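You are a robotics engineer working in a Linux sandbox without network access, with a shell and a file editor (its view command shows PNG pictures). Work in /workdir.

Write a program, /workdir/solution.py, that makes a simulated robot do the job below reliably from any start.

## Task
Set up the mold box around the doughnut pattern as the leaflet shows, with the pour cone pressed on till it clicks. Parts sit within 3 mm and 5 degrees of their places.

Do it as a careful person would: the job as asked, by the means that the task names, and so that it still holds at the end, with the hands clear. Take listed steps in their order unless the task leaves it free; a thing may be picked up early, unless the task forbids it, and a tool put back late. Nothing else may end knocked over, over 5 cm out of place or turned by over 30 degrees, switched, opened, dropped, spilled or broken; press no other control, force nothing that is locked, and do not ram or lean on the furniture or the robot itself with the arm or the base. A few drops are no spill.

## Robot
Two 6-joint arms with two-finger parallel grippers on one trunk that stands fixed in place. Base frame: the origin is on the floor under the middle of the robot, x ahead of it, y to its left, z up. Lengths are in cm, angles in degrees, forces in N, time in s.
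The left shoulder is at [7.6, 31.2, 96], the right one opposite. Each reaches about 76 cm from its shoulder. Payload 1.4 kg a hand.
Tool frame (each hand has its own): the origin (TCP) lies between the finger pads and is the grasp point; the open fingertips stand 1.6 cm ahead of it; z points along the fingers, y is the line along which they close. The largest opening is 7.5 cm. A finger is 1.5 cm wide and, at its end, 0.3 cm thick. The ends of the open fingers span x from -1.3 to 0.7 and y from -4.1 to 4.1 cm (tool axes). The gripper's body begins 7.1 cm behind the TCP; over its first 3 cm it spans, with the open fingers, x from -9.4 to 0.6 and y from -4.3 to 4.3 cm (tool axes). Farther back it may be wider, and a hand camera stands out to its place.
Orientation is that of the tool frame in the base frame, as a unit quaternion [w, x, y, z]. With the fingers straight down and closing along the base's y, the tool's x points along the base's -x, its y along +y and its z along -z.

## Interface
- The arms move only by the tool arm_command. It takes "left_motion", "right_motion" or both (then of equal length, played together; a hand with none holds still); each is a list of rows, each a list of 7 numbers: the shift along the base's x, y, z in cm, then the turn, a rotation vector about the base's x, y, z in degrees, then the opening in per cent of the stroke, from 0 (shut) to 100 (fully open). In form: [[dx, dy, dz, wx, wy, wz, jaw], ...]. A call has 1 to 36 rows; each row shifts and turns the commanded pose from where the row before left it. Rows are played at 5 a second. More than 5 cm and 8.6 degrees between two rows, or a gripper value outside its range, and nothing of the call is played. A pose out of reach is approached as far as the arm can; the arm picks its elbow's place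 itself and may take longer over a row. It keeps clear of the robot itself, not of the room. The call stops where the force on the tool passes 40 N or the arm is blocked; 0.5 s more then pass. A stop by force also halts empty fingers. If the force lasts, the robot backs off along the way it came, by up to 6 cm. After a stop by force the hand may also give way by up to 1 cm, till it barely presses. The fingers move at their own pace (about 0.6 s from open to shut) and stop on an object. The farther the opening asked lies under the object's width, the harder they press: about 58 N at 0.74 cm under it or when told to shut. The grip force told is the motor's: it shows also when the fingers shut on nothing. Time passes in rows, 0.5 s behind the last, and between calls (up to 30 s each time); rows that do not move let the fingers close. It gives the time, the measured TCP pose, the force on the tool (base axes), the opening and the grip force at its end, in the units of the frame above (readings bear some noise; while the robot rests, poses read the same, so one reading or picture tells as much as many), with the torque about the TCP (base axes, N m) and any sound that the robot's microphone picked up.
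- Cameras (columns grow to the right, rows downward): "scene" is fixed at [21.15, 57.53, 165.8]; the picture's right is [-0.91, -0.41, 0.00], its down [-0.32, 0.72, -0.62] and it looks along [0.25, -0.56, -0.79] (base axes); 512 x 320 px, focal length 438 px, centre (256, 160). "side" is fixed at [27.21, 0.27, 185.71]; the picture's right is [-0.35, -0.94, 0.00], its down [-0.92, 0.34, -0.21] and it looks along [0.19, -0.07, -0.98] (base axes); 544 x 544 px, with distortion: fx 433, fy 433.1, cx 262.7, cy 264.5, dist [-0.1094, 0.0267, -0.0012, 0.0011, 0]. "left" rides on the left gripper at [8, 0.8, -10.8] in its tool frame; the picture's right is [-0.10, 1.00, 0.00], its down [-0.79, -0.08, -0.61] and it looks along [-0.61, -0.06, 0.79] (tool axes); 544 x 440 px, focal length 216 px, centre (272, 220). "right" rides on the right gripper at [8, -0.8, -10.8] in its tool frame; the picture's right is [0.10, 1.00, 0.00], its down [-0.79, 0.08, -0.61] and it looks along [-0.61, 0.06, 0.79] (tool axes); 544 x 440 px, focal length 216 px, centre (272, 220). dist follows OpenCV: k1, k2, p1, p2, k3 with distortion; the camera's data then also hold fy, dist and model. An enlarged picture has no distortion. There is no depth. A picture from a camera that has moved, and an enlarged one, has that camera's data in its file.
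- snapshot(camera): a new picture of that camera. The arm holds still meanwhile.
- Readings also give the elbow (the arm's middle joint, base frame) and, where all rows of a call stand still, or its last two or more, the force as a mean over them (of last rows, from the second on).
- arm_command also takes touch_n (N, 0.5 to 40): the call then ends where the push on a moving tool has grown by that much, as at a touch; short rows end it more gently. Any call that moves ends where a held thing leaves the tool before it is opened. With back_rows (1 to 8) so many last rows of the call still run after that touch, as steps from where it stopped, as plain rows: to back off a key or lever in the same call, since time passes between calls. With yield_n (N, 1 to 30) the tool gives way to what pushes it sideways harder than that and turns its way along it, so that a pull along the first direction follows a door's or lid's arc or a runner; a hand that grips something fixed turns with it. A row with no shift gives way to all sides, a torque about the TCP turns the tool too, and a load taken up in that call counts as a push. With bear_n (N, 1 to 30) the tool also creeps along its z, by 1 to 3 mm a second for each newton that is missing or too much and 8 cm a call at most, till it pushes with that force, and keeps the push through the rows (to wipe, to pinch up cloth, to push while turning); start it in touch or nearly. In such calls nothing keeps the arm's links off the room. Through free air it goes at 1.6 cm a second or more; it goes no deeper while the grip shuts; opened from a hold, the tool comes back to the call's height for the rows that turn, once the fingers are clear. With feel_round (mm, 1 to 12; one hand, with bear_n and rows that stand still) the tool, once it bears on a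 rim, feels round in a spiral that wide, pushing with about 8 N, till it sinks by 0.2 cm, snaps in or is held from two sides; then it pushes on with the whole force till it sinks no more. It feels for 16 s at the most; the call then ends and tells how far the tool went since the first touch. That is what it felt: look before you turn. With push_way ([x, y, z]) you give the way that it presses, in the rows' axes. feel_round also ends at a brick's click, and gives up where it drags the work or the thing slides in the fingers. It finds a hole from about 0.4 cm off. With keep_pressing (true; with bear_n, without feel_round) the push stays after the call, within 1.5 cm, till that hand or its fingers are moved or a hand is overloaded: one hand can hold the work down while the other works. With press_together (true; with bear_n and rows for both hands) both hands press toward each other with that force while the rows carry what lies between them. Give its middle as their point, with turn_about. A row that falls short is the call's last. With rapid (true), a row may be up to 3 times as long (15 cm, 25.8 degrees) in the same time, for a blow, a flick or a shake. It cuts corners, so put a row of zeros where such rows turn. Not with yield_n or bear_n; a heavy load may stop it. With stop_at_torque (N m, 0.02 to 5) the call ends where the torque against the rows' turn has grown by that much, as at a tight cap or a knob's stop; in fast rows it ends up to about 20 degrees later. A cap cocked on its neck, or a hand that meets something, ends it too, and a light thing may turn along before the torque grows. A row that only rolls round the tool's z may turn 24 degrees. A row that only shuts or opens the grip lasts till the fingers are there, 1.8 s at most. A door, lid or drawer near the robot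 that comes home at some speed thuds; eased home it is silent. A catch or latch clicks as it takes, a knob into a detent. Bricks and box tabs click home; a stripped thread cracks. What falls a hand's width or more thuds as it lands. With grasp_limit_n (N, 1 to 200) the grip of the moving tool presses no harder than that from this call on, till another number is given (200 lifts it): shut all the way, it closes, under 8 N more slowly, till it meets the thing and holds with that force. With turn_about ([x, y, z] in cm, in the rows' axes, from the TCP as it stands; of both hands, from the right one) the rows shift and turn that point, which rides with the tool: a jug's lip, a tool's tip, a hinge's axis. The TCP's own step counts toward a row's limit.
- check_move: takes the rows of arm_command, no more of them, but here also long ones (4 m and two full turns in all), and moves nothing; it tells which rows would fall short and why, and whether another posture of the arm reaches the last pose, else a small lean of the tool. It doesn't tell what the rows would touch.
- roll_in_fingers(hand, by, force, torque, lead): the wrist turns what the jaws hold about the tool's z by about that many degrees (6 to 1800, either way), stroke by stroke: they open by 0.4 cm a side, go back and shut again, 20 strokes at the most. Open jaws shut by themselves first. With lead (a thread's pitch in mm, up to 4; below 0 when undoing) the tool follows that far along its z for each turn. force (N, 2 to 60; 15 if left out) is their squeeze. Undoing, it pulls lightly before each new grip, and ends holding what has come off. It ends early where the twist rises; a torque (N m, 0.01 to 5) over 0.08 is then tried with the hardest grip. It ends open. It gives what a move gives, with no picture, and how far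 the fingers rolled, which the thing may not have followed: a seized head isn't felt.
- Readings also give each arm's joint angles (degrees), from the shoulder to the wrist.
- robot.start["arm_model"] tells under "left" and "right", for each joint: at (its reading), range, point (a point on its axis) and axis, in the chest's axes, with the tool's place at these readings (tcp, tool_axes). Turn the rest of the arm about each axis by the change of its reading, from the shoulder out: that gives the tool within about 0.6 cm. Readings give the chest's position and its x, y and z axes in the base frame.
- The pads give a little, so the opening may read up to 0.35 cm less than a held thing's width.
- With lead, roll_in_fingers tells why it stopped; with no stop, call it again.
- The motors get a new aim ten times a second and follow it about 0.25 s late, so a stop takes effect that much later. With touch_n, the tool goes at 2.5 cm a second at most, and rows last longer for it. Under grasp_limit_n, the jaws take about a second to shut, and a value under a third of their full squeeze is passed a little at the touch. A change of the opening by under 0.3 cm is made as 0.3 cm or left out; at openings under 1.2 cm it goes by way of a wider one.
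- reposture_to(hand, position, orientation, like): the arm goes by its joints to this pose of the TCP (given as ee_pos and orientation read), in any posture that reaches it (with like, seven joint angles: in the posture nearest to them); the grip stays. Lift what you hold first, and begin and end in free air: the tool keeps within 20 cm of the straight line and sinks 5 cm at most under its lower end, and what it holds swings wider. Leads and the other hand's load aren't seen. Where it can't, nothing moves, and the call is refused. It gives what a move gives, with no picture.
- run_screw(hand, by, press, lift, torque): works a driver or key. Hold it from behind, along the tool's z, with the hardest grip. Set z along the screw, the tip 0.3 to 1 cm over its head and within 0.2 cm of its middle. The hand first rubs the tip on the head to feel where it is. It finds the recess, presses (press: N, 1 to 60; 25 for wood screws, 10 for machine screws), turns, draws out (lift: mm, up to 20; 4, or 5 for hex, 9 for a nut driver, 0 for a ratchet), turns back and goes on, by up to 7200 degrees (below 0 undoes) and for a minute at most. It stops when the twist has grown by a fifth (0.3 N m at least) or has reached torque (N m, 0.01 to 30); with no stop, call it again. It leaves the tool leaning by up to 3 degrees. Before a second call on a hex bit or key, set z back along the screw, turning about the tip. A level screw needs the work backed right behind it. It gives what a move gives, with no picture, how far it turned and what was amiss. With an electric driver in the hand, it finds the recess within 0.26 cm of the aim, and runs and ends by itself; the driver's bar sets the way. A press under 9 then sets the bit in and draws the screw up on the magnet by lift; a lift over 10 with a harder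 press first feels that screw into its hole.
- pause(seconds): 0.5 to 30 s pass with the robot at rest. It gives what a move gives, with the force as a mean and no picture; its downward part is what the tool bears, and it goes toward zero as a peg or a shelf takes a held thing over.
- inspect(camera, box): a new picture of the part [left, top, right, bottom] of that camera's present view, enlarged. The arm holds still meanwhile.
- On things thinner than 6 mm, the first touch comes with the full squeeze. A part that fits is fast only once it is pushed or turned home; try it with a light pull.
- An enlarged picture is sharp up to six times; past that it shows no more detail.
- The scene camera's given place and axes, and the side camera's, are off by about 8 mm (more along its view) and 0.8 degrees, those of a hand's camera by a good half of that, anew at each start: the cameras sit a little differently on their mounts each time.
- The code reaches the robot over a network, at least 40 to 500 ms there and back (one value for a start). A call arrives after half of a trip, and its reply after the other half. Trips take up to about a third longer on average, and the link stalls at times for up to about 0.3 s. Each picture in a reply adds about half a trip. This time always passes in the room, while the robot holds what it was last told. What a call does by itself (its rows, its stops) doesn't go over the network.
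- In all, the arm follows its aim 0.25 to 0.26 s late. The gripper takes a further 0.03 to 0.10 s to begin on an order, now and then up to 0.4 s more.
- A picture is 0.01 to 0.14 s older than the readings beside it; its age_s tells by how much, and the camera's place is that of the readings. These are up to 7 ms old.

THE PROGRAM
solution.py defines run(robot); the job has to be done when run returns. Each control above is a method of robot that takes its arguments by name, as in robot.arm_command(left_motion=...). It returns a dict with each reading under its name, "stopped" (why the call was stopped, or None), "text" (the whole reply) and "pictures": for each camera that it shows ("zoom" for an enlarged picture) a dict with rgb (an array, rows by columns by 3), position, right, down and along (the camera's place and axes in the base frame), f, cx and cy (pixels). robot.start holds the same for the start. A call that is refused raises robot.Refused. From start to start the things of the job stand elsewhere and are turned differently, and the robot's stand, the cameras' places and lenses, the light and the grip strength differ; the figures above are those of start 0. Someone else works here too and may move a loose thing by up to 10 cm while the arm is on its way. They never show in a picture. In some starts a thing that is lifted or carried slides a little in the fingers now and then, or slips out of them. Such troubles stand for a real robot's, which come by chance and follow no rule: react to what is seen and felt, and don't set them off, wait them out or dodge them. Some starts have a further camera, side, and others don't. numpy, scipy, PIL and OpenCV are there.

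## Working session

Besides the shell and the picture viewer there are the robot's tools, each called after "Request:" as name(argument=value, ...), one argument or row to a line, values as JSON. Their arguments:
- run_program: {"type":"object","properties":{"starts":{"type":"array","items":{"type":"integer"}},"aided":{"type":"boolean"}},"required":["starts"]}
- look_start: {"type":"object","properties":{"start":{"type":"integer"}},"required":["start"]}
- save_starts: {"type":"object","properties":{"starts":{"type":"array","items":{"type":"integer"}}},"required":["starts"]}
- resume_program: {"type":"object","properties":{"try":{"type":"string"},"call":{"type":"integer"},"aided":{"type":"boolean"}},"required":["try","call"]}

Start 0 reads:
clock: 0.0
left_ee_pos: [24.99, 47.93, 96.17]
left_orientation: [-0.001, -0.003, 1.0, 0.004]
left_ft_force: [-0.2, -0.3, 0.1]
left_wrist_torque: [0.0, 0.03, 0.0]
left_finger_gap: 7.5
left_gripper_force: 0.2
left_joint angles: [-37.3, 4.9, 0.0, 103.7, 71.2, 90.5, -37.0]
left_elbow: [9.38, 32.59, 122.31]
right_ee_pos: [27.12, -44.55, 99.79]
right_orientation: [0.0, 0.003, 1.0, -0.004]
right_ft_force: [1.2, 0.1, 0.3]
right_wrist_torque: [-0.03, -0.02, -0.04]
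right_finger_gap: 7.5
right_gripper_force: 0.2
right_joint angles: [-29.5, 4.6, 0.0, 95.8, 79.4, 90.4, -29.2]
right_elbow: [9.6, -31.99, 122.3]
chest position: [-0.0, 0.0, 96.01]
chest axes: [[1.0, -0.0004, 0.0], [0.0004, 1.0, 0.0], [0.0, 0.0, 1.0]]
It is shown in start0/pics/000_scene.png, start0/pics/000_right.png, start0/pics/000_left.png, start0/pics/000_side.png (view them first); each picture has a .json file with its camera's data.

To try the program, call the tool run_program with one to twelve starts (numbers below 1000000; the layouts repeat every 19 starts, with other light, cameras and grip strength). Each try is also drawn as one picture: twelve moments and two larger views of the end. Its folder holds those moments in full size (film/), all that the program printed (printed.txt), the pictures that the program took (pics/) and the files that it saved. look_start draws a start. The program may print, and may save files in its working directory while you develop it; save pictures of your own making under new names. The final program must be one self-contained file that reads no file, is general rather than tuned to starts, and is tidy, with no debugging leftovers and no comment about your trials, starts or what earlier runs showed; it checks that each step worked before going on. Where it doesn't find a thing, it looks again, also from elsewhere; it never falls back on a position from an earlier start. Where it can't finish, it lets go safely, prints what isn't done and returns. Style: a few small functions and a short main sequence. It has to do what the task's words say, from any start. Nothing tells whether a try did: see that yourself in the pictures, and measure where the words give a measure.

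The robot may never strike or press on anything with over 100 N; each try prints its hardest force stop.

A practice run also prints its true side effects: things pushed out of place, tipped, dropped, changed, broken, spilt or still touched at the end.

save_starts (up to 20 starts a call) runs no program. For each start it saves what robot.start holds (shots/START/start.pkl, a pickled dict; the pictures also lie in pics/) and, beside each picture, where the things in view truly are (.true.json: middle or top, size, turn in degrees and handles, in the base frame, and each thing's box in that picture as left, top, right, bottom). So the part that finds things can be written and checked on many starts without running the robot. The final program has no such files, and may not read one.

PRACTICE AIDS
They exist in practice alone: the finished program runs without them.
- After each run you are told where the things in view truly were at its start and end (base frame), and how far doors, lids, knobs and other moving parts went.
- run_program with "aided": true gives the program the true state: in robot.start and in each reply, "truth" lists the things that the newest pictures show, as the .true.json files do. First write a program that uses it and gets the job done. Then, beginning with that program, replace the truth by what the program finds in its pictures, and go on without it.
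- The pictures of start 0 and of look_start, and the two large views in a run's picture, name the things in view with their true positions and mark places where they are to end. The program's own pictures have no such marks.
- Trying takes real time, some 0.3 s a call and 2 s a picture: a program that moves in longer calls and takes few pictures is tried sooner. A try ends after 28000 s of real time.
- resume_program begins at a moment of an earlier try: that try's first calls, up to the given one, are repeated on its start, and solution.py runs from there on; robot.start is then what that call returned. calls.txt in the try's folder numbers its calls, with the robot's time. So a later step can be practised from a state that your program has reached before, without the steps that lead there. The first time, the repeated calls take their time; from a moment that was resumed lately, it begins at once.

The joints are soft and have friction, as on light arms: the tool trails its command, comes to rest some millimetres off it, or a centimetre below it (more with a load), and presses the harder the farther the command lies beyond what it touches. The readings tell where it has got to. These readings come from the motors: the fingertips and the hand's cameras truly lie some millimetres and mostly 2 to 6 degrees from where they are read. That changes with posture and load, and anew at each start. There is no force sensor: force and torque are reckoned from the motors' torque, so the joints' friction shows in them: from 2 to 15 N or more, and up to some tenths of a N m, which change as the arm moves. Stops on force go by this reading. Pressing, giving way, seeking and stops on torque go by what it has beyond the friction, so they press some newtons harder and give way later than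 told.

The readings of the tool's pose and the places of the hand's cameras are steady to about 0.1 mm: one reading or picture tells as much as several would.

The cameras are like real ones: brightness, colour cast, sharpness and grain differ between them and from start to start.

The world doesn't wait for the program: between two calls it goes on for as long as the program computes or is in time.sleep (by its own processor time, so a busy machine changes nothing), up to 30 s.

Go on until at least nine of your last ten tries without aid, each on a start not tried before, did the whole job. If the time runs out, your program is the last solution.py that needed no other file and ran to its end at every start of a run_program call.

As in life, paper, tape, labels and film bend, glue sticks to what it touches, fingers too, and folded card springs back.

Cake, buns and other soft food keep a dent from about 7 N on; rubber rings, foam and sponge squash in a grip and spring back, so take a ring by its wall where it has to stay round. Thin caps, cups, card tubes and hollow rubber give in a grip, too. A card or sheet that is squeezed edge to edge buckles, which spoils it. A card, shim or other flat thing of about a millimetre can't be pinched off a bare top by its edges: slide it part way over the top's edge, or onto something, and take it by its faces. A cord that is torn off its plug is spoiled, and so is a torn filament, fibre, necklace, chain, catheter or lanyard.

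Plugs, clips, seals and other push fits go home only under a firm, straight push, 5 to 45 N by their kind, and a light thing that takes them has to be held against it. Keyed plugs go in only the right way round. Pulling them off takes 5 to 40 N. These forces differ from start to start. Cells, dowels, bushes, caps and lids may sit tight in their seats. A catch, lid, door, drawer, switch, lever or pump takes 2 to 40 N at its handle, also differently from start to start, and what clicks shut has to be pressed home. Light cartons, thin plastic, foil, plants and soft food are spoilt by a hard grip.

```bash
cd /workdir; ls -laR . | head -50; for f in start0/pics/*.json; do echo $f; cat $f; echo; done; nproc; python3 --version
```

```text
.:
total 16
drwxr-xr-x  4 agent agent 4096 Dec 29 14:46 .
drwxr-xr-x 22 root  root  4096 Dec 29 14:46 ..
drwxr-xr-x  2 agent agent 4096 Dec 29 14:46 pics
drwxr-xr-x  3 agent agent 4096 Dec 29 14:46 start0

./pics:
total 8
drwxr-xr-x 2 agent agent 4096 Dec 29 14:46 .
drwxr-xr-x 4 agent agent 4096 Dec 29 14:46 ..

./start0:
total 12
drwxr-xr-x 3 agent agent 4096 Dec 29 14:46 .
drwxr-xr-x 4 agent agent 4096 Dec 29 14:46 ..
drwxr-xr-x 2 agent agent 4096 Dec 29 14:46 pics

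./start0/pics:
total 1392
drwxr-xr-x 2 agent agent   4096 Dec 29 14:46 .
drwxr-xr-x 3 agent agent   4096 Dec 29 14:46 ..
-rw-r--r-- 1 agent agent    196 Jan  1  1970 000_left.json
-rw-r--r-- 1 agent agent 354104 Jan  1  1970 000_left.png
-rw-r--r-- 1 agent agent    198 Jan  1  1970 000_right.json
-rw-r--r-- 1 agent agent 351426 Jan  1  1970 000_right.png
-rw-r--r-- 1 agent agent    196 Jan  1  1970 000_scene.json
-rw-r--r-- 1 agent agent 266926 Jan  1  1970 000_scene.png
-rw-r--r-- 1 agent agent    274 Jan  1  1970 000_side.json
-rw-r--r-- 1 agent agent 421042 Jan  1  1970 000_side.png
start0/pics/000_left.json
{"position": [17.0, 48.67, 106.95], "right": [0.0924, 0.9957, 0.0079], "down": [0.7891, -0.0781, 0.6092], "along": [0.6073, -0.0501, -0.7929], "f": 215.6, "cx": 272.0, "cy": 220.0, "age_s": 0.126}
start0/pics/000_right.json
{"position": [19.11, -45.23, 110.58], "right": [-0.0926, 0.9957, -0.0088], "down": [0.7876, 0.0787, 0.6111], "along": [0.6091, 0.0496, -0.7915], "f": 215.6, "cx": 272.0, "cy": 220.0, "age_s": 0.116}
start0/pics/000_scene.json
{"position": [21.15, 57.53, 165.8], "right": [-0.9126, -0.4089, 0.0], "down": [-0.3222, 0.7191, -0.6157], "along": [0.2518, -0.5619, -0.7879], "f": 437.8, "cx": 256.0, "cy": 160.0, "age_s": 0.134}
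start0/pics/000_side.json
{"position": [27.21, 0.27, 185.71], "right": [-0.3516, -0.9361, 0.0], "down": [-0.9158, 0.344, -0.2071], "along": [0.1939, -0.0728, -0.9783], "f": 433.0, "cx": 262.7, "cy": 264.5, "fy": 433.1, "dist": [-0.1094, 0.0267, -0.0012, 0.0011, 0], "model": "radial", "age_s": 0.125}
2
Python 3.13.15
```

View /workdir/start0/pics/000_scene.png

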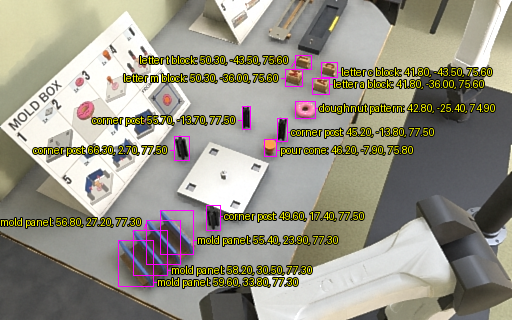

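View /workdir/start0/pics/000_side.png

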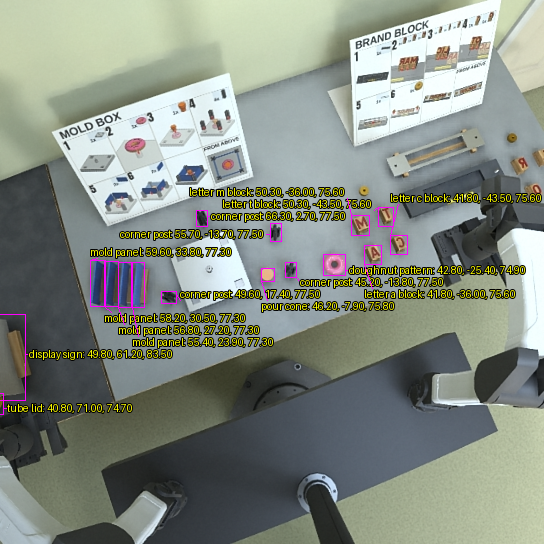

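View /workdir/start0/pics/000_left.png

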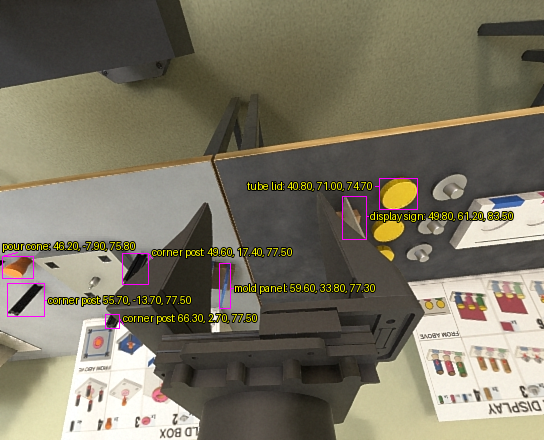

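View /workdir/start0/pics/000_right.png

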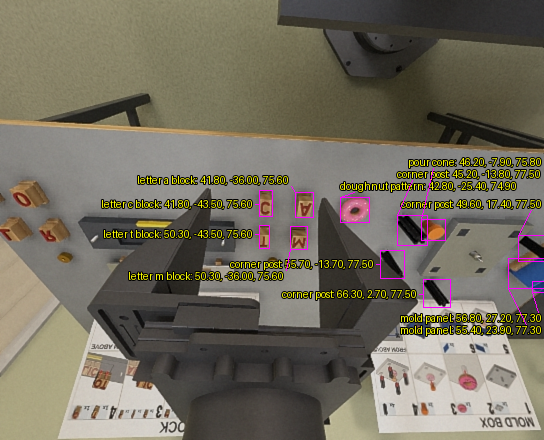

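Request:
save_starts(
  starts=[0,1,2,3,4,5,6,7,8,9,10,11,12,13,14,15,16,17,18],
)

```text
shots/0: start.pkl, pics/000_scene.true.json, pics/000_right.true.json, pics/000_left.true.json, pics/000_side.true.json
shots/1: start.pkl, pics/000_scene.true.json, pics/000_right.true.json, pics/000_left.true.json, pics/000_side.true.json
shots/2: start.pkl, pics/000_scene.true.json, pics/000_right.true.json, pics/000_left.true.json, pics/000_side.true.json
shots/3: start.pkl, pics/000_scene.true.json, pics/000_right.true.json, pics/000_left.true.json, pics/000_side.true.json
shots/4: start.pkl, pics/000_scene.true.json, pics/000_right.true.json, pics/000_left.true.json, pics/000_side.true.json
shots/5: start.pkl, pics/000_scene.true.json, pics/000_right.true.json, pics/000_left.true.json, pics/000_side.true.json
shots/6: start.pkl, pics/000_scene.true.json, pics/000_right.true.json, pics/000_left.true.json, pics/000_side.true.json
shots/7: start.pkl, pics/000_scene.true.json, pics/000_right.true.json, pics/000_left.true.json, pics/000_side.true.json
shots/8: start.pkl, pics/000_scene.true.json, pics/000_right.true.json, pics/000_left.true.json, pics/000_side.true.json
shots/9: start.pkl, pics/000_scene.true.json, pics/000_right.true.json, pics/000_left.true.json, pics/000_side.true.json
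shots/10: start.pkl, pics/000_scene.true.json, pics/000_right.true.json, pics/000_left.true.json, pics/000_side.true.json
shots/11: start.pkl, pics/000_scene.true.json, pics/000_right.true.json, pics/000_left.true.json, pics/000_side.true.json
shots/12: start.pkl, pics/000_scene.true.json, pics/000_right.true.json, pics/000_left.true.json, pics/000_side.true.json
shots/13: start.pkl, pics/000_scene.true.json, pics/000_right.true.json, pics/000_left.true.json, pics/000_side.true.json
shots/14: start.pkl, pics/000_scene.true.json, pics/000_right.true.json, pics/000_left.true.json, pics/000_side.true.json
shots/15: start.pkl, pics/000_scene.true.json, pics/000_right.true.json, pics/000_left.true.json, pics/000_side.true.json
shots/16: start.pkl, pics/000_scene.true.json, pics/000_right.true.json, pics/000_left.true.json, pics/000_side.true.json
shots/17: start.pkl, pics/000_scene.true.json, pics/000_right.true.json, pics/000_left.true.json, pics/000_side.true.json
shots/18: start.pkl, pics/000_scene.true.json, pics/000_right.true.json, pics/000_left.true.json, pics/000_side.true.json
```

```bash
cd /workdir; cat > solution.py <<'EOF'
import numpy as np, pickle
from PIL import Image
def run(robot):
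    s = robot.start
    print({k:v for k,v in s.items() if k not in ('pictures',)})
    for name,box in dict(a=[50,70,260,230], b=[60,120,160,220], c=[150,80,250,180], d=[160,215,260,315], e=[80,240,190,320], f=[240,210,360,300], g=[190,130,260,200]).items():
        r = robot.inspect(camera='side', box=box)
        print({k:v for k,v in r.items() if k not in ('pictures',)})
        print({k:{a:(b if a!='rgb' else b.shape) for a,b in v.items()} for k,v in r['pictures'].items()})
    for box in [[0,10,200,210],[170,130,280,220],[100,200,230,295],[230,90,330,170]]:
        r = robot.inspect(camera='scene', box=box)
EOF
```

```text
(no output)
```

Request:
run_program(
  starts=[0],
  aided=true,
)

```text
start 0: the program ran to its end; ended at 3 s after 11 calls; force stops 0; side effects: none; picture: runs/002_start0/film.png
truly, at the start (base frame, cm): doughnut pattern middle [42.8, -25.4, 74.9], turned 26.0 degrees; corner post middle [49.6, 17.4, 77.5], turned -23.0 degrees; corner post middle [66.3, 2.7, 77.5], turned -17.0 degrees; corner post middle [55.7, -13.7, 77.5], turned 31.0 degrees; corner post middle [45.2, -13.8, 77.5], turned -169.0 degrees; mold panel middle [59.6, 33.8, 77.3], turned -23.0 degrees; mold panel middle [58.2, 30.5, 77.3], turned -23.0 degrees; mold panel middle [56.8, 27.2, 77.3], turned -23.0 degrees; mold panel middle [55.4, 23.9, 77.3], turned -23.0 degrees; pour cone middle [46.2, -7.9, 75.8], turned 124.0 degrees; letter c block middle [41.8, -43.5, 75.6], turned -90.0 degrees; letter a block middle [41.8, -36.0, 75.6], turned -90.0 degrees; display sign middle [49.8, 61.2, 83.5], turned 180.0 degrees; letter t block middle [50.3, -43.5, 75.6], turned -90.0 degrees; letter m block middle [50.3, -36.0, 75.6], turned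 -90.0 degrees; tube lid middle [40.8, 71.0, 74.7], turned 180.0 degrees
truly, at the end (base frame, cm): doughnut pattern middle [42.8, -25.4, 74.9], turned 26.0 degrees; corner post middle [49.6, 17.4, 77.5], turned -23.0 degrees; corner post middle [66.3, 2.7, 77.5], turned -17.0 degrees; corner post middle [55.7, -13.7, 77.5], turned 31.0 degrees; corner post middle [45.2, -13.8, 77.5], turned -169.0 degrees; mold panel middle [59.6, 33.8, 77.3], turned -23.0 degrees; mold panel middle [58.2, 30.5, 77.3], turned -23.0 degrees; mold panel middle [56.8, 27.2, 77.3], turned -23.0 degrees; mold panel middle [55.4, 23.9, 77.3], turned -23.0 degrees; pour cone middle [46.2, -7.9, 75.8], turned 124.0 degrees; letter c block middle [41.8, -43.5, 75.6], turned -90.0 degrees; letter a block middle [41.8, -36.0, 75.6], turned -90.0 degrees; display sign middle [49.8, 61.2, 83.5], turned 180.0 degrees; letter t block middle [50.3, -43.5, 75.6], turned -90.0 degrees; letter m block middle [50.3, -36.0, 75.6], turned -90.0 degrees; tube lid middle [40.8, 71.0, 74.7], turned 180.0 degrees
and cy of its own', '7.60 times; it has an f, cx and cy of its own': '', 'truth': [{'name': 'doughnut pattern', 'centre': [42.8, -25.4, 74.9], 'size': [5.6, 5.6, 1.8], 'yaw': 26.0, 'tilt': 0, 'foot_top_z': [74.0, 75.8]}, {'name': 'corner post', 'centre': [49.6, 17.4, 77.5], 'size': [2.0, 2.0, 7.0], 'yaw': -23.0, 'tilt': 0, 'foot_top_z': [74.0, 81.0]}, {'name': 'corner post', 'centre': [66.3, 2.7, 77.5], 'size': [2.0, 2.0, 7.0], 'yaw': -17.0, 'tilt': 0, 'foot_top_z': [74.0, 81.0]}, {'name': 'corner post', 'centre': [55.7, -13.7, 77.5], 'size': [2.0, 2.0, 7.0], 'yaw': 31.0, 'tilt': 0, 'foot_top_z': [74.0, 81.0]}, {'name': 'corner post', 'centre': [45.2, -13.8, 77.5], 'size': [2.0, 2.0, 7.0], 'yaw':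 -169.0, 'tilt': 0, 'foot_top_z': [74.0, 81.0]}, {'name': 'mold panel', 'centre': [59.6, 33.8, 77.3], 'size': [10.9, 0.5, 5.6], 'yaw': -23.0, 'tilt': 0, 'foot_top_z': [74.5, 80.1]}, {'name': 'mold panel', 'centre': [58.2, 30.5, 77.3], 'size': [10.9, 0.5, 5.6], 'yaw': -23.0, 'tilt': 0, 'foot_top_z': [74.5, 80.1]}, {'name': 'mold panel', 'centre': [56.8, 27.2, 77.3], 'size': [10.9, 0.5, 5.6], 'yaw': -23.0, 'tilt': 0, 'foot_top_z': [74.5, 80.1]}, {'name': 'mold panel', 'centre': [55.4, 23.9, 77.3], 'size': [10.9, 0.5, 5.6], 'yaw': -23.0, 'tilt': 0, 'foot_top_z': [74.5, 80.1]}, {'name': 'pour cone', 'centre': [46.2, -7.9, 75.8], 'size': [3.2, 3.2, 3.6], 'yaw': 124.0, 'tilt': 0, 'foot_top_z': [74.0, 77.6]}, {'name': 'letter c block', 'centre': [41.8, -43.5, 75.6], 'size': [2.2, 4.4, 3.2], 'yaw': -90.0, 'tilt': 0, 'foot_top_z': [74.0, 77.2]}, {'name': 'letter a block', 'centre': [41.8, -36.0, 75.6], 'size': [2.6, 4.4, 3.2], 'yaw': -90.0, 'tilt': 0, 'foot_top_z': [74.0, 77.2]}, {'name': 'display sign', 'centre': [49.8, 61.2, 83.5], 'size': [20.0, 0.3, 18.0], 'yaw': 180.0, 'tilt': 2, 'foot_top_z': [74.5, 92.5]}, {'name': 'letter t block', 'centre': [50.3, -43.5, 75.6], 'size': [2.1, 4.4, 3.2], 'yaw': -90.0, 'tilt': 0, 'foot_top_z': [74.0, 77.2]}, {'name': 'letter m block', 'centre': [50.3, -36.0, 75.6], 'size': [3.0, 4.4, 3.2], 'yaw': -90.0, 'tilt': 0, 'foot_top_z': [74.0, 77.2]}, {'name': 'tube lid', 'centre': [40.8, 71.0, 74.7], 'size': [5.9, 5.9, 1.5], 'yaw': 180.0, 'tilt': 0, 'foot_top_z': [74.0, 75.5]}]}
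{'zoom': {'position': array([ 27.21,   0.27, 185.71]), 'right': array([-0.3516, -0.9361,  0.    ]), 'down': array([-0.9158,  0.344 , -0.2071]), 'along': array([ 0.1939, -0.0728, -0.9783]), 'f': 3290.9, 'cx': 562.6, 'cy': 1035.3, 'age_s': 0.125, 'rgb': (544, 544, 3)}}
```

```bash
cd /workdir; ls -R runs | head -60; head -c 6000 runs/002_start0/printed.txt; echo; cat shots/0/pics/000_side.true.json
```

```text
runs:
002_start0

runs/002_start0:
calls.txt
film
film.png
pics
printed.txt
solution.py

runs/002_start0/film:
00_0s.png
01_0s.png
02_0s.png
03_0s.png
04_0s.png
05_0s.png
06_3s.png
07_3s.png
08_3s.png
09_3s.png
10_3s.png
11_3s.png

runs/002_start0/pics:
000_left.json
000_left.png
000_right.json
000_right.png
000_scene.json
000_scene.png
000_side.json
000_side.png
001_zoom.json
001_zoom.png
002_zoom.json
002_zoom.png
003_zoom.json
003_zoom.png
004_zoom.json
004_zoom.png
005_zoom.json
005_zoom.png
006_zoom.json
006_zoom.png
007_zoom.json
007_zoom.png
008_zoom.json
008_zoom.png
009_zoom.json
009_zoom.png
010_zoom.json
010_zoom.png
011_zoom.json
011_zoom.png
{'stopped': None, 'text': 'clock: 0.0\nleft_ee_pos: [24.99, 47.93, 96.17]\nleft_orientation: [-0.001, -0.003, 1.0, 0.004]\nleft_ft_force: [-0.2, -0.3, 0.1]\nleft_wrist_torque: [0.0, 0.03, 0.0]\nleft_finger_gap: 7.5\nleft_gripper_force: 0.2\nleft_joint angles: [-37.3, 4.9, 0.0, 103.7, 71.2, 90.5, -37.0]\nleft_elbow: [9.38, 32.59, 122.31]\nright_ee_pos: [27.12, -44.55, 99.79]\nright_orientation: [0.0, 0.003, 1.0, -0.004]\nright_ft_force: [1.2, 0.1, 0.3]\nright_wrist_torque: [-0.03, -0.02, -0.04]\nright_finger_gap: 7.5\nright_gripper_force: 0.2\nright_joint angles: [-29.5, 4.6, 0.0, 95.8, 79.4, 90.4, -29.2]\nright_elbow: [9.6, -31.99, 122.3]\nchest position: [-0.0, 0.0, 96.01]\nchest axes: [[1.0, -0.0004, 0.0], [0.0004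, 1.0, 0.0], [0.0, 0.0, 1.0]]', 'clock': 0.0, 'left_ee_pos': [24.99, 47.93, 96.17], 'left_orientation': [-0.001, -0.003, 1.0, 0.004], 'left_ft_force': [-0.2, -0.3, 0.1], 'left_wrist_torque': [0.0, 0.03, 0.0], 'left_finger_gap': 7.5, 'left_gripper_force': 0.2, 'left_joint angles': [-37.3, 4.9, 0.0, 103.7, 71.2, 90.5, -37.0], 'left_elbow': [9.38, 32.59, 122.31], 'right_ee_pos': [27.12, -44.55, 99.79], 'right_orientation': [0.0, 0.003, 1.0, -0.004], 'right_ft_force': [1.2, 0.1, 0.3], 'right_wrist_torque': [-0.03, -0.02, -0.04], 'right_finger_gap': 7.5, 'right_gripper_force': 0.2, 'right_joint angles': [-29.5, 4.6, 0.0, 95.8, 79.4, 90.4, -29.2], 'right_elbow': [9.6, -31.99, 122.3], 'chest position': [-0.0, 0.0, 96.01], 'chest axes': [[1.0, -0.0004, 0.0], [0.0004, 1.0, 0.0], [0.0, 0.0, 1.0]], 'truth': [{'name': 'doughnut pattern', 'centre': [42.8, -25.4, 74.9], 'size': [5.6, 5.6, 1.8], 'yaw': 26.0, 'tilt': 0, 'foot_top_z': [74.0, 75.8]}, {'name': 'corner post', 'centre': [49.6, 17.4, 77.5], 'size': [2.0, 2.0, 7.0], 'yaw': -23.0, 'tilt': 0, 'foot_top_z': [74.0, 81.0]}, {'name': 'corner post', 'centre': [66.3, 2.7, 77.5], 'size': [2.0, 2.0, 7.0], 'yaw': -17.0, 'tilt': 0, 'foot_top_z': [74.0, 81.0]}, {'name': 'corner post', 'centre': [55.7, -13.7, 77.5], 'size': [2.0, 2.0, 7.0], 'yaw': 31.0, 'tilt': 0, 'foot_top_z': [74.0, 81.0]}, {'name': 'corner post', 'centre': [45.2, -13.8, 77.5], 'size': [2.0, 2.0, 7.0], 'yaw': -169.0, 'tilt': 0, 'foot_top_z': [74.0, 81.0]}, {'name': 'mold panel', 'centre': [59.6, 33.8, 77.3], 'size': [10.9, 0.5, 5.6], 'yaw': -23.0, 'tilt': 0, 'foot_top_z': [74.5, 80.1]}, {'name': 'mold panel', 'centre': [58.2, 30.5, 77.3], 'size': [10.9, 0.5, 5.6], 'yaw': -23.0, 'tilt': 0, 'foot_top_z': [74.5, 80.1]}, {'name': 'mold panel', 'centre': [56.8, 27.2, 77.3], 'size':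 [10.9, 0.5, 5.6], 'yaw': -23.0, 'tilt': 0, 'foot_top_z': [74.5, 80.1]}, {'name': 'mold panel', 'centre': [55.4, 23.9, 77.3], 'size': [10.9, 0.5, 5.6], 'yaw': -23.0, 'tilt': 0, 'foot_top_z': [74.5, 80.1]}, {'name': 'pour cone', 'centre': [46.2, -7.9, 75.8], 'size': [3.2, 3.2, 3.6], 'yaw': 124.0, 'tilt': 0, 'foot_top_z': [74.0, 77.6]}, {'name': 'letter c block', 'centre': [41.8, -43.5, 75.6], 'size': [2.2, 4.4, 3.2], 'yaw': -90.0, 'tilt': 0, 'foot_top_z': [74.0, 77.2]}, {'name': 'letter a block', 'centre': [41.8, -36.0, 75.6], 'size': [2.6, 4.4, 3.2], 'yaw': -90.0, 'tilt': 0, 'foot_top_z': [74.0, 77.2]}, {'name': 'display sign', 'centre': [49.8, 61.2, 83.5], 'size': [20.0, 0.3, 18.0], 'yaw': 180.0, 'tilt': 2, 'foot_top_z': [74.5, 92.5]}, {'name': 'letter t block', 'centre': [50.3, -43.5, 75.6], 'size': [2.1, 4.4, 3.2], 'yaw': -90.0, 'tilt': 0, 'foot_top_z': [74.0, 77.2]}, {'name': 'letter m block', 'centre': [50.3, -36.0, 75.6], 'size': [3.0, 4.4, 3.2], 'yaw': -90.0, 'tilt': 0, 'foot_top_z': [74.0, 77.2]}, {'name': 'tube lid', 'centre': [40.8, 71.0, 74.7], 'size': [5.9, 5.9, 1.5], 'yaw': 180.0, 'tilt': 0, 'foot_top_z': [74.0, 75.5]}], 'arm_model': {'left': {'at': [-37.28, 4.9, 0.0, 103.66, 71.24, 90.46, -36.98], 'range': [[-148.0, 173.0], [-88.0, 118.0], [0.0, 0.0], [2.0, 175.0], [-88.0, 88.0], [2.0, 178.0], [-118.0, 118.0]], 'point': [[6.0, 30.0, -4.09], [7.59, 31.21, 0.0], [7.59, 31.21, 0.0], [9.39, 32.57, 26.3], [29.39, 47.8, 24.2], [32.55, 50.21, 16.81], [29.4, 47.85, 13.27]], 'axis': [[0.0, 0.0, -1.0], [-0.6057, 0.7957, 0.0], [0.0, 0.0, 0.0], [-0.6057, 0.7957, 0.0], [-0.6057, 0.7957, 0.0], [0.7957, 0.6057, 0.0036], [0.0021, -0.0086, 1.0]], 'slides': [False, False, False, False, False, False, False], 'tcp': [24.97, 47.94, 0.18], 'tool_axes': [[-1.0, -0.0053, 0.002], [-0.0053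, 1.0, 0.0086], [-0.0021, 0.0086, -1.0]]}, 'right': {'at': [-29.48, 4.58, 0.0, 95.76, 79.39, 90.4, -29.22], 'range': [[-148.0, 173.0], [-88.0, 118.0], [0.0, 0.0], [2.0, 175.0], [-88.0, 88.0], [2.0, 178.0], [-118.0, 118.0]], 'point': [[6.0, -30.0, -4.09], [7.74, -30.98, 0.0], [7.74, -30.98, 0.0], [9.58, -32.02, 26.32], [31.5, -44.41, 27.82], [34.96, -46.38, 20.44], [31.53, -44.46, 16.89]], 'axis': [[0.0, 0.0, 1.0], [0.4922, 0.8705, 0.0], [0.0, 0.0, 0.0], [0.4922, 0.8705, 0.0], [0.4922, 0.8705, 0.0], [-0.8705, 0.4922, -0.0046], [0.0006, -0.0084, -1.0]], 'slides': [False, False, False, False, False, False, False], 'tcp': [27.14, -44.55, 3.79], 'tool_axes': [[-1.0, 0.0047, -0.0006], [0.0047, 1.0, -0.0084], [0.0006, -0.0084, -1.0]]}}}
{'stopped': None, 'text': '2.46 times; it has an f, cx and cy of its own', '2.46 times; it has an f, cx and cy of its own': '', 'truth': [{'name': 'doughnut pattern', 'centre': [42.8, -25.4, 74.9], 'size': [5.6, 5.6, 1.8], 'yaw': 26.0, 'tilt': 0, 'foot_top_z': [74.0, 75.8]}, {'name': 'corner post', 'centre': [49.6, 17.4, 77.5], 'size': [2.0, 2.0, 7.0], 'yaw': -23.0, 'tilt': 0, 'foot_top_z': [74.0, 81.0]}, {'name': 'corner post', 'centre': [66.3, 2.7, 77.5], 'size': [2.0, 2.0, 7.0], 'yaw': -17.0, 'tilt': 0, 'foot_top_z': [74.0, 81.0]}, {'name': 'corner post', 'centre': [55.7, -13.7, 77.5], 'size': [2.0, 2.0, 7.0], 'yaw': 31.0, 'tilt': 0, 'foot_top_z': [74.0, 81.0]}, {'name': 'corner post', 'centre': [45.2, -13.8, 77.5], 'size': [2.0, 2.0, 7.0], 'yaw': -169.0, 'tilt': 0, 'foot_top_z': [74.0, 81.0]}, {'name': 'mold panel', 'centre': [59.6, 33.8, 77.3], 'size': [10.9, 0.5, 5.6], 'yaw': -23.0, 'tilt': 0, 'foot_to
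{"time_s": 0.0, "things": [{"name": "doughnut pattern", "centre": [42.8, -25.4, 74.9], "size": [5.6, 5.6, 1.8], "yaw": 26.0, "tilt": 0, "foot_top_z": [74.0, 75.8], "box": [323, 254, 345, 275]}, {"name": "corner post", "centre": [49.6, 17.4, 77.5], "size": [2.0, 2.0, 7.0], "yaw": -23.0, "tilt": 0, "foot_top_z": [74.0, 81.0], "box": [161, 291, 176, 303]}, {"name": "corner post", "centre": [66.3, 2.7, 77.5], "size": [2.0, 2.0, 7.0], "yaw": -17.0, "tilt": 0, "foot_top_z": [74.0, 81.0], "box": [196, 210, 207, 226]}, {"name": "corner post", "centre": [55.7, -13.7, 77.5], "size": [2.0, 2.0, 7.0], "yaw": 31.0, "tilt": 0, "foot_top_z": [74.0, 81.0], "box": [270, 223, 281, 241]}, {"name": "corner post", "centre": [45.2, -13.8, 77.5], "size": [2.0, 2.0, 7.0], "yaw": -169.0, "tilt": 0, "foot_top_z": [74.0, 81.0], "box": [285, 262, 296, 277]}, {"name": "mold panel", "centre": [59.6, 33.8, 77.3], "size": [10.9, 0.5, 5.6], "yaw": -23.0, "tilt": 0, "foot_top_z": [74.5, 80.1], "box": [90, 260, 105, 306]}, {"name": "mold panel", "centre": [58.2, 30.5, 77.3], "size": [10.9, 0.5, 5.6], "yaw": -23.0, "tilt": 0, "foot_top_z": [74.5, 80.1], "box": [104, 261, 118, 306]}, {"name": "mold panel", "centre": [56.8, 27.2, 77.3], "size": [10.9, 0.5, 5.6], "yaw": -23.0, "tilt": 0, "foot_top_z": [74.5, 80.1], "box": [118, 262, 131, 307]}, {"name": "mold panel", "centre": [55.4, 23.9, 77.3], "size": [10.9, 0.5, 5.6], "yaw": -23.0, "tilt": 0, "foot_top_z": [74.5, 80.1], "box": [132, 262, 144, 307]}, {"name": "pour cone", "centre": [46.2, -7.9, 75.8], "size": [3.2, 3.2, 3.6], "yaw": 124.0, "tilt": 0, "foot_top_z": [74.0, 77.6], "box": [261, 268, 274, 281]}, {"name": "letter c block", "centre": [41.8, -43.5, 75.6], "size": [2.2, 4.4, 3.2], "yaw": -90.0, "tilt": 0, "foot_top_z": [74.0, 77.2], "box": [390, 235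, 407, 254]}, {"name": "letter a block", "centre": [41.8, -36.0, 75.6], "size": [2.6, 4.4, 3.2], "yaw": -90.0, "tilt": 0, "foot_top_z": [74.0, 77.2], "box": [364, 245, 381, 264]}, {"name": "display sign", "centre": [49.8, 61.2, 83.5], "size": [20.0, 0.3, 18.0], "yaw": 180.0, "tilt": 2, "foot_top_z": [74.5, 92.5], "box": [-31, 314, 25, 400]}, {"name": "letter t block", "centre": [50.3, -43.5, 75.6], "size": [2.1, 4.4, 3.2], "yaw": -90.0, "tilt": 0, "foot_top_z": [74.0, 77.2], "box": [378, 207, 393, 226]}, {"name": "letter m block", "centre": [50.3, -36.0, 75.6], "size": [3.0, 4.4, 3.2], "yaw": -90.0, "tilt": 0, "foot_top_z": [74.0, 77.2], "box": [351, 215, 369, 235]}, {"name": "tube lid", "centre": [40.8, 71.0, 74.7], "size": [5.9, 5.9, 1.5], "yaw": 180.0, "tilt": 0, "foot_top_z": [74.0, 75.5], "box": [-22, 393, 3, 414]}]}
```

View /workdir/runs/002_start0/film.png

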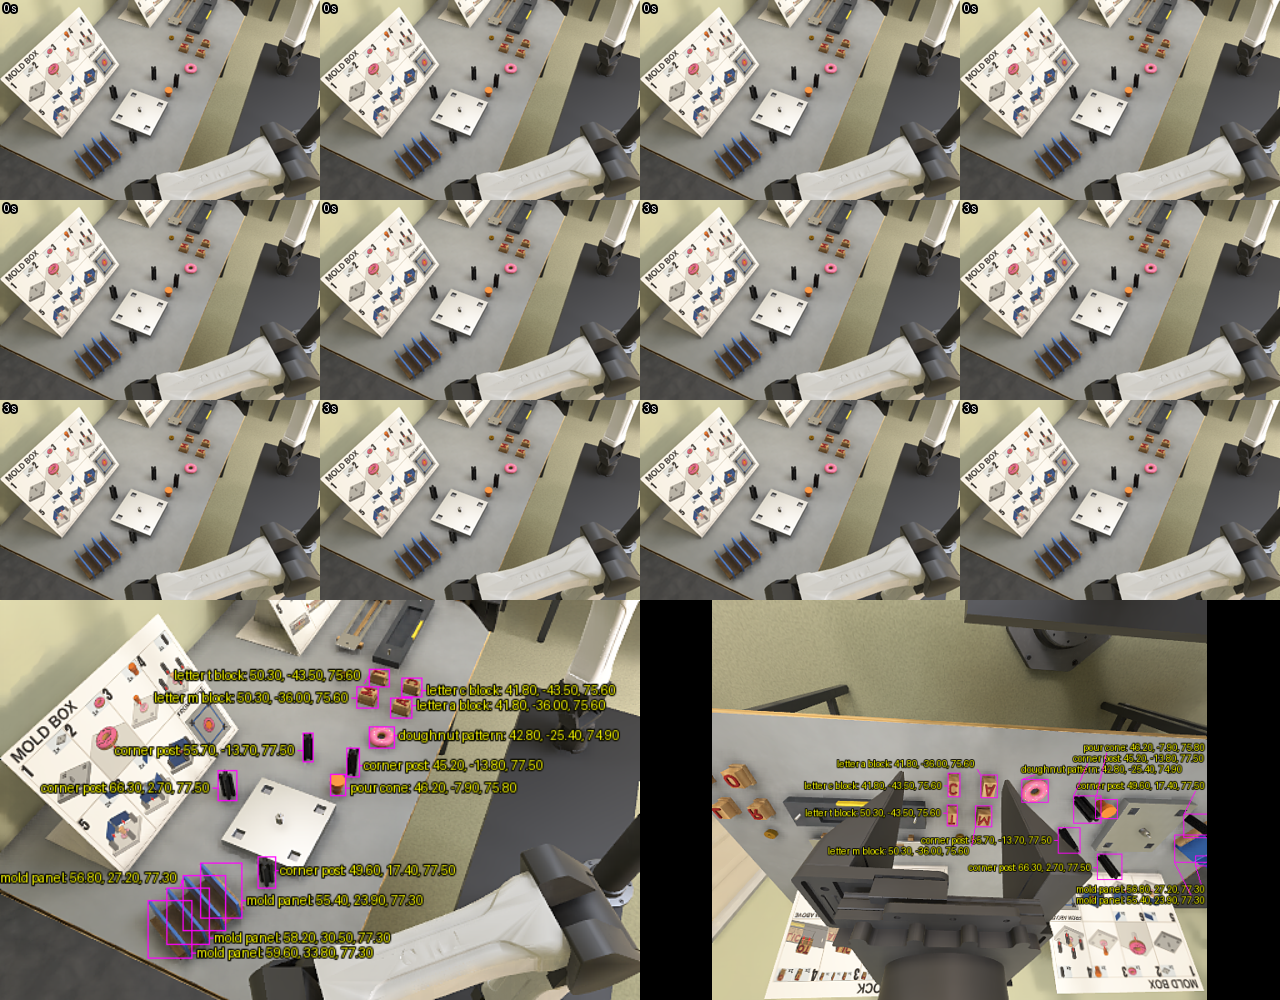

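```bash
cd /workdir; cat > mont.py <<'EOF'
import sys
from PIL import Image
def mont(files, out, cols=3, scale=1.0):
    ims=[Image.open(f).convert('RGB') for f in files]
    ims=[i.resize((int(i.width*scale),int(i.height*scale)),Image.LANCZOS) for i in ims]
    w=max(i.width for i in ims); h=max(i.height for i in ims)
    rows=(len(ims)+cols-1)//cols
    m=Image.new('RGB',(w*cols,h*rows))
    for k,i in enumerate(ims): m.paste(i,((k%cols)*w,(k//cols)*h))
    m.save(out)
if __name__=='__main__':
    mont(sys.argv[4:], sys.argv[1], int(sys.argv[2]), float(sys.argv[3]))
EOF
P=runs/002_start0/pics; python3 mont.py pics/a.png 2 1.3 $P/002_zoom.png $P/003_zoom.png $P/001_zoom.png $P/008_zoom.png;  python3 mont.py pics/b.png 3 1 $P/004_zoom.png $P/005_zoom.png $P/006_zoom.png $P/009_zoom.png $P/010_zoom.png $P/011_zoom.png
```

```text
(no output)
```

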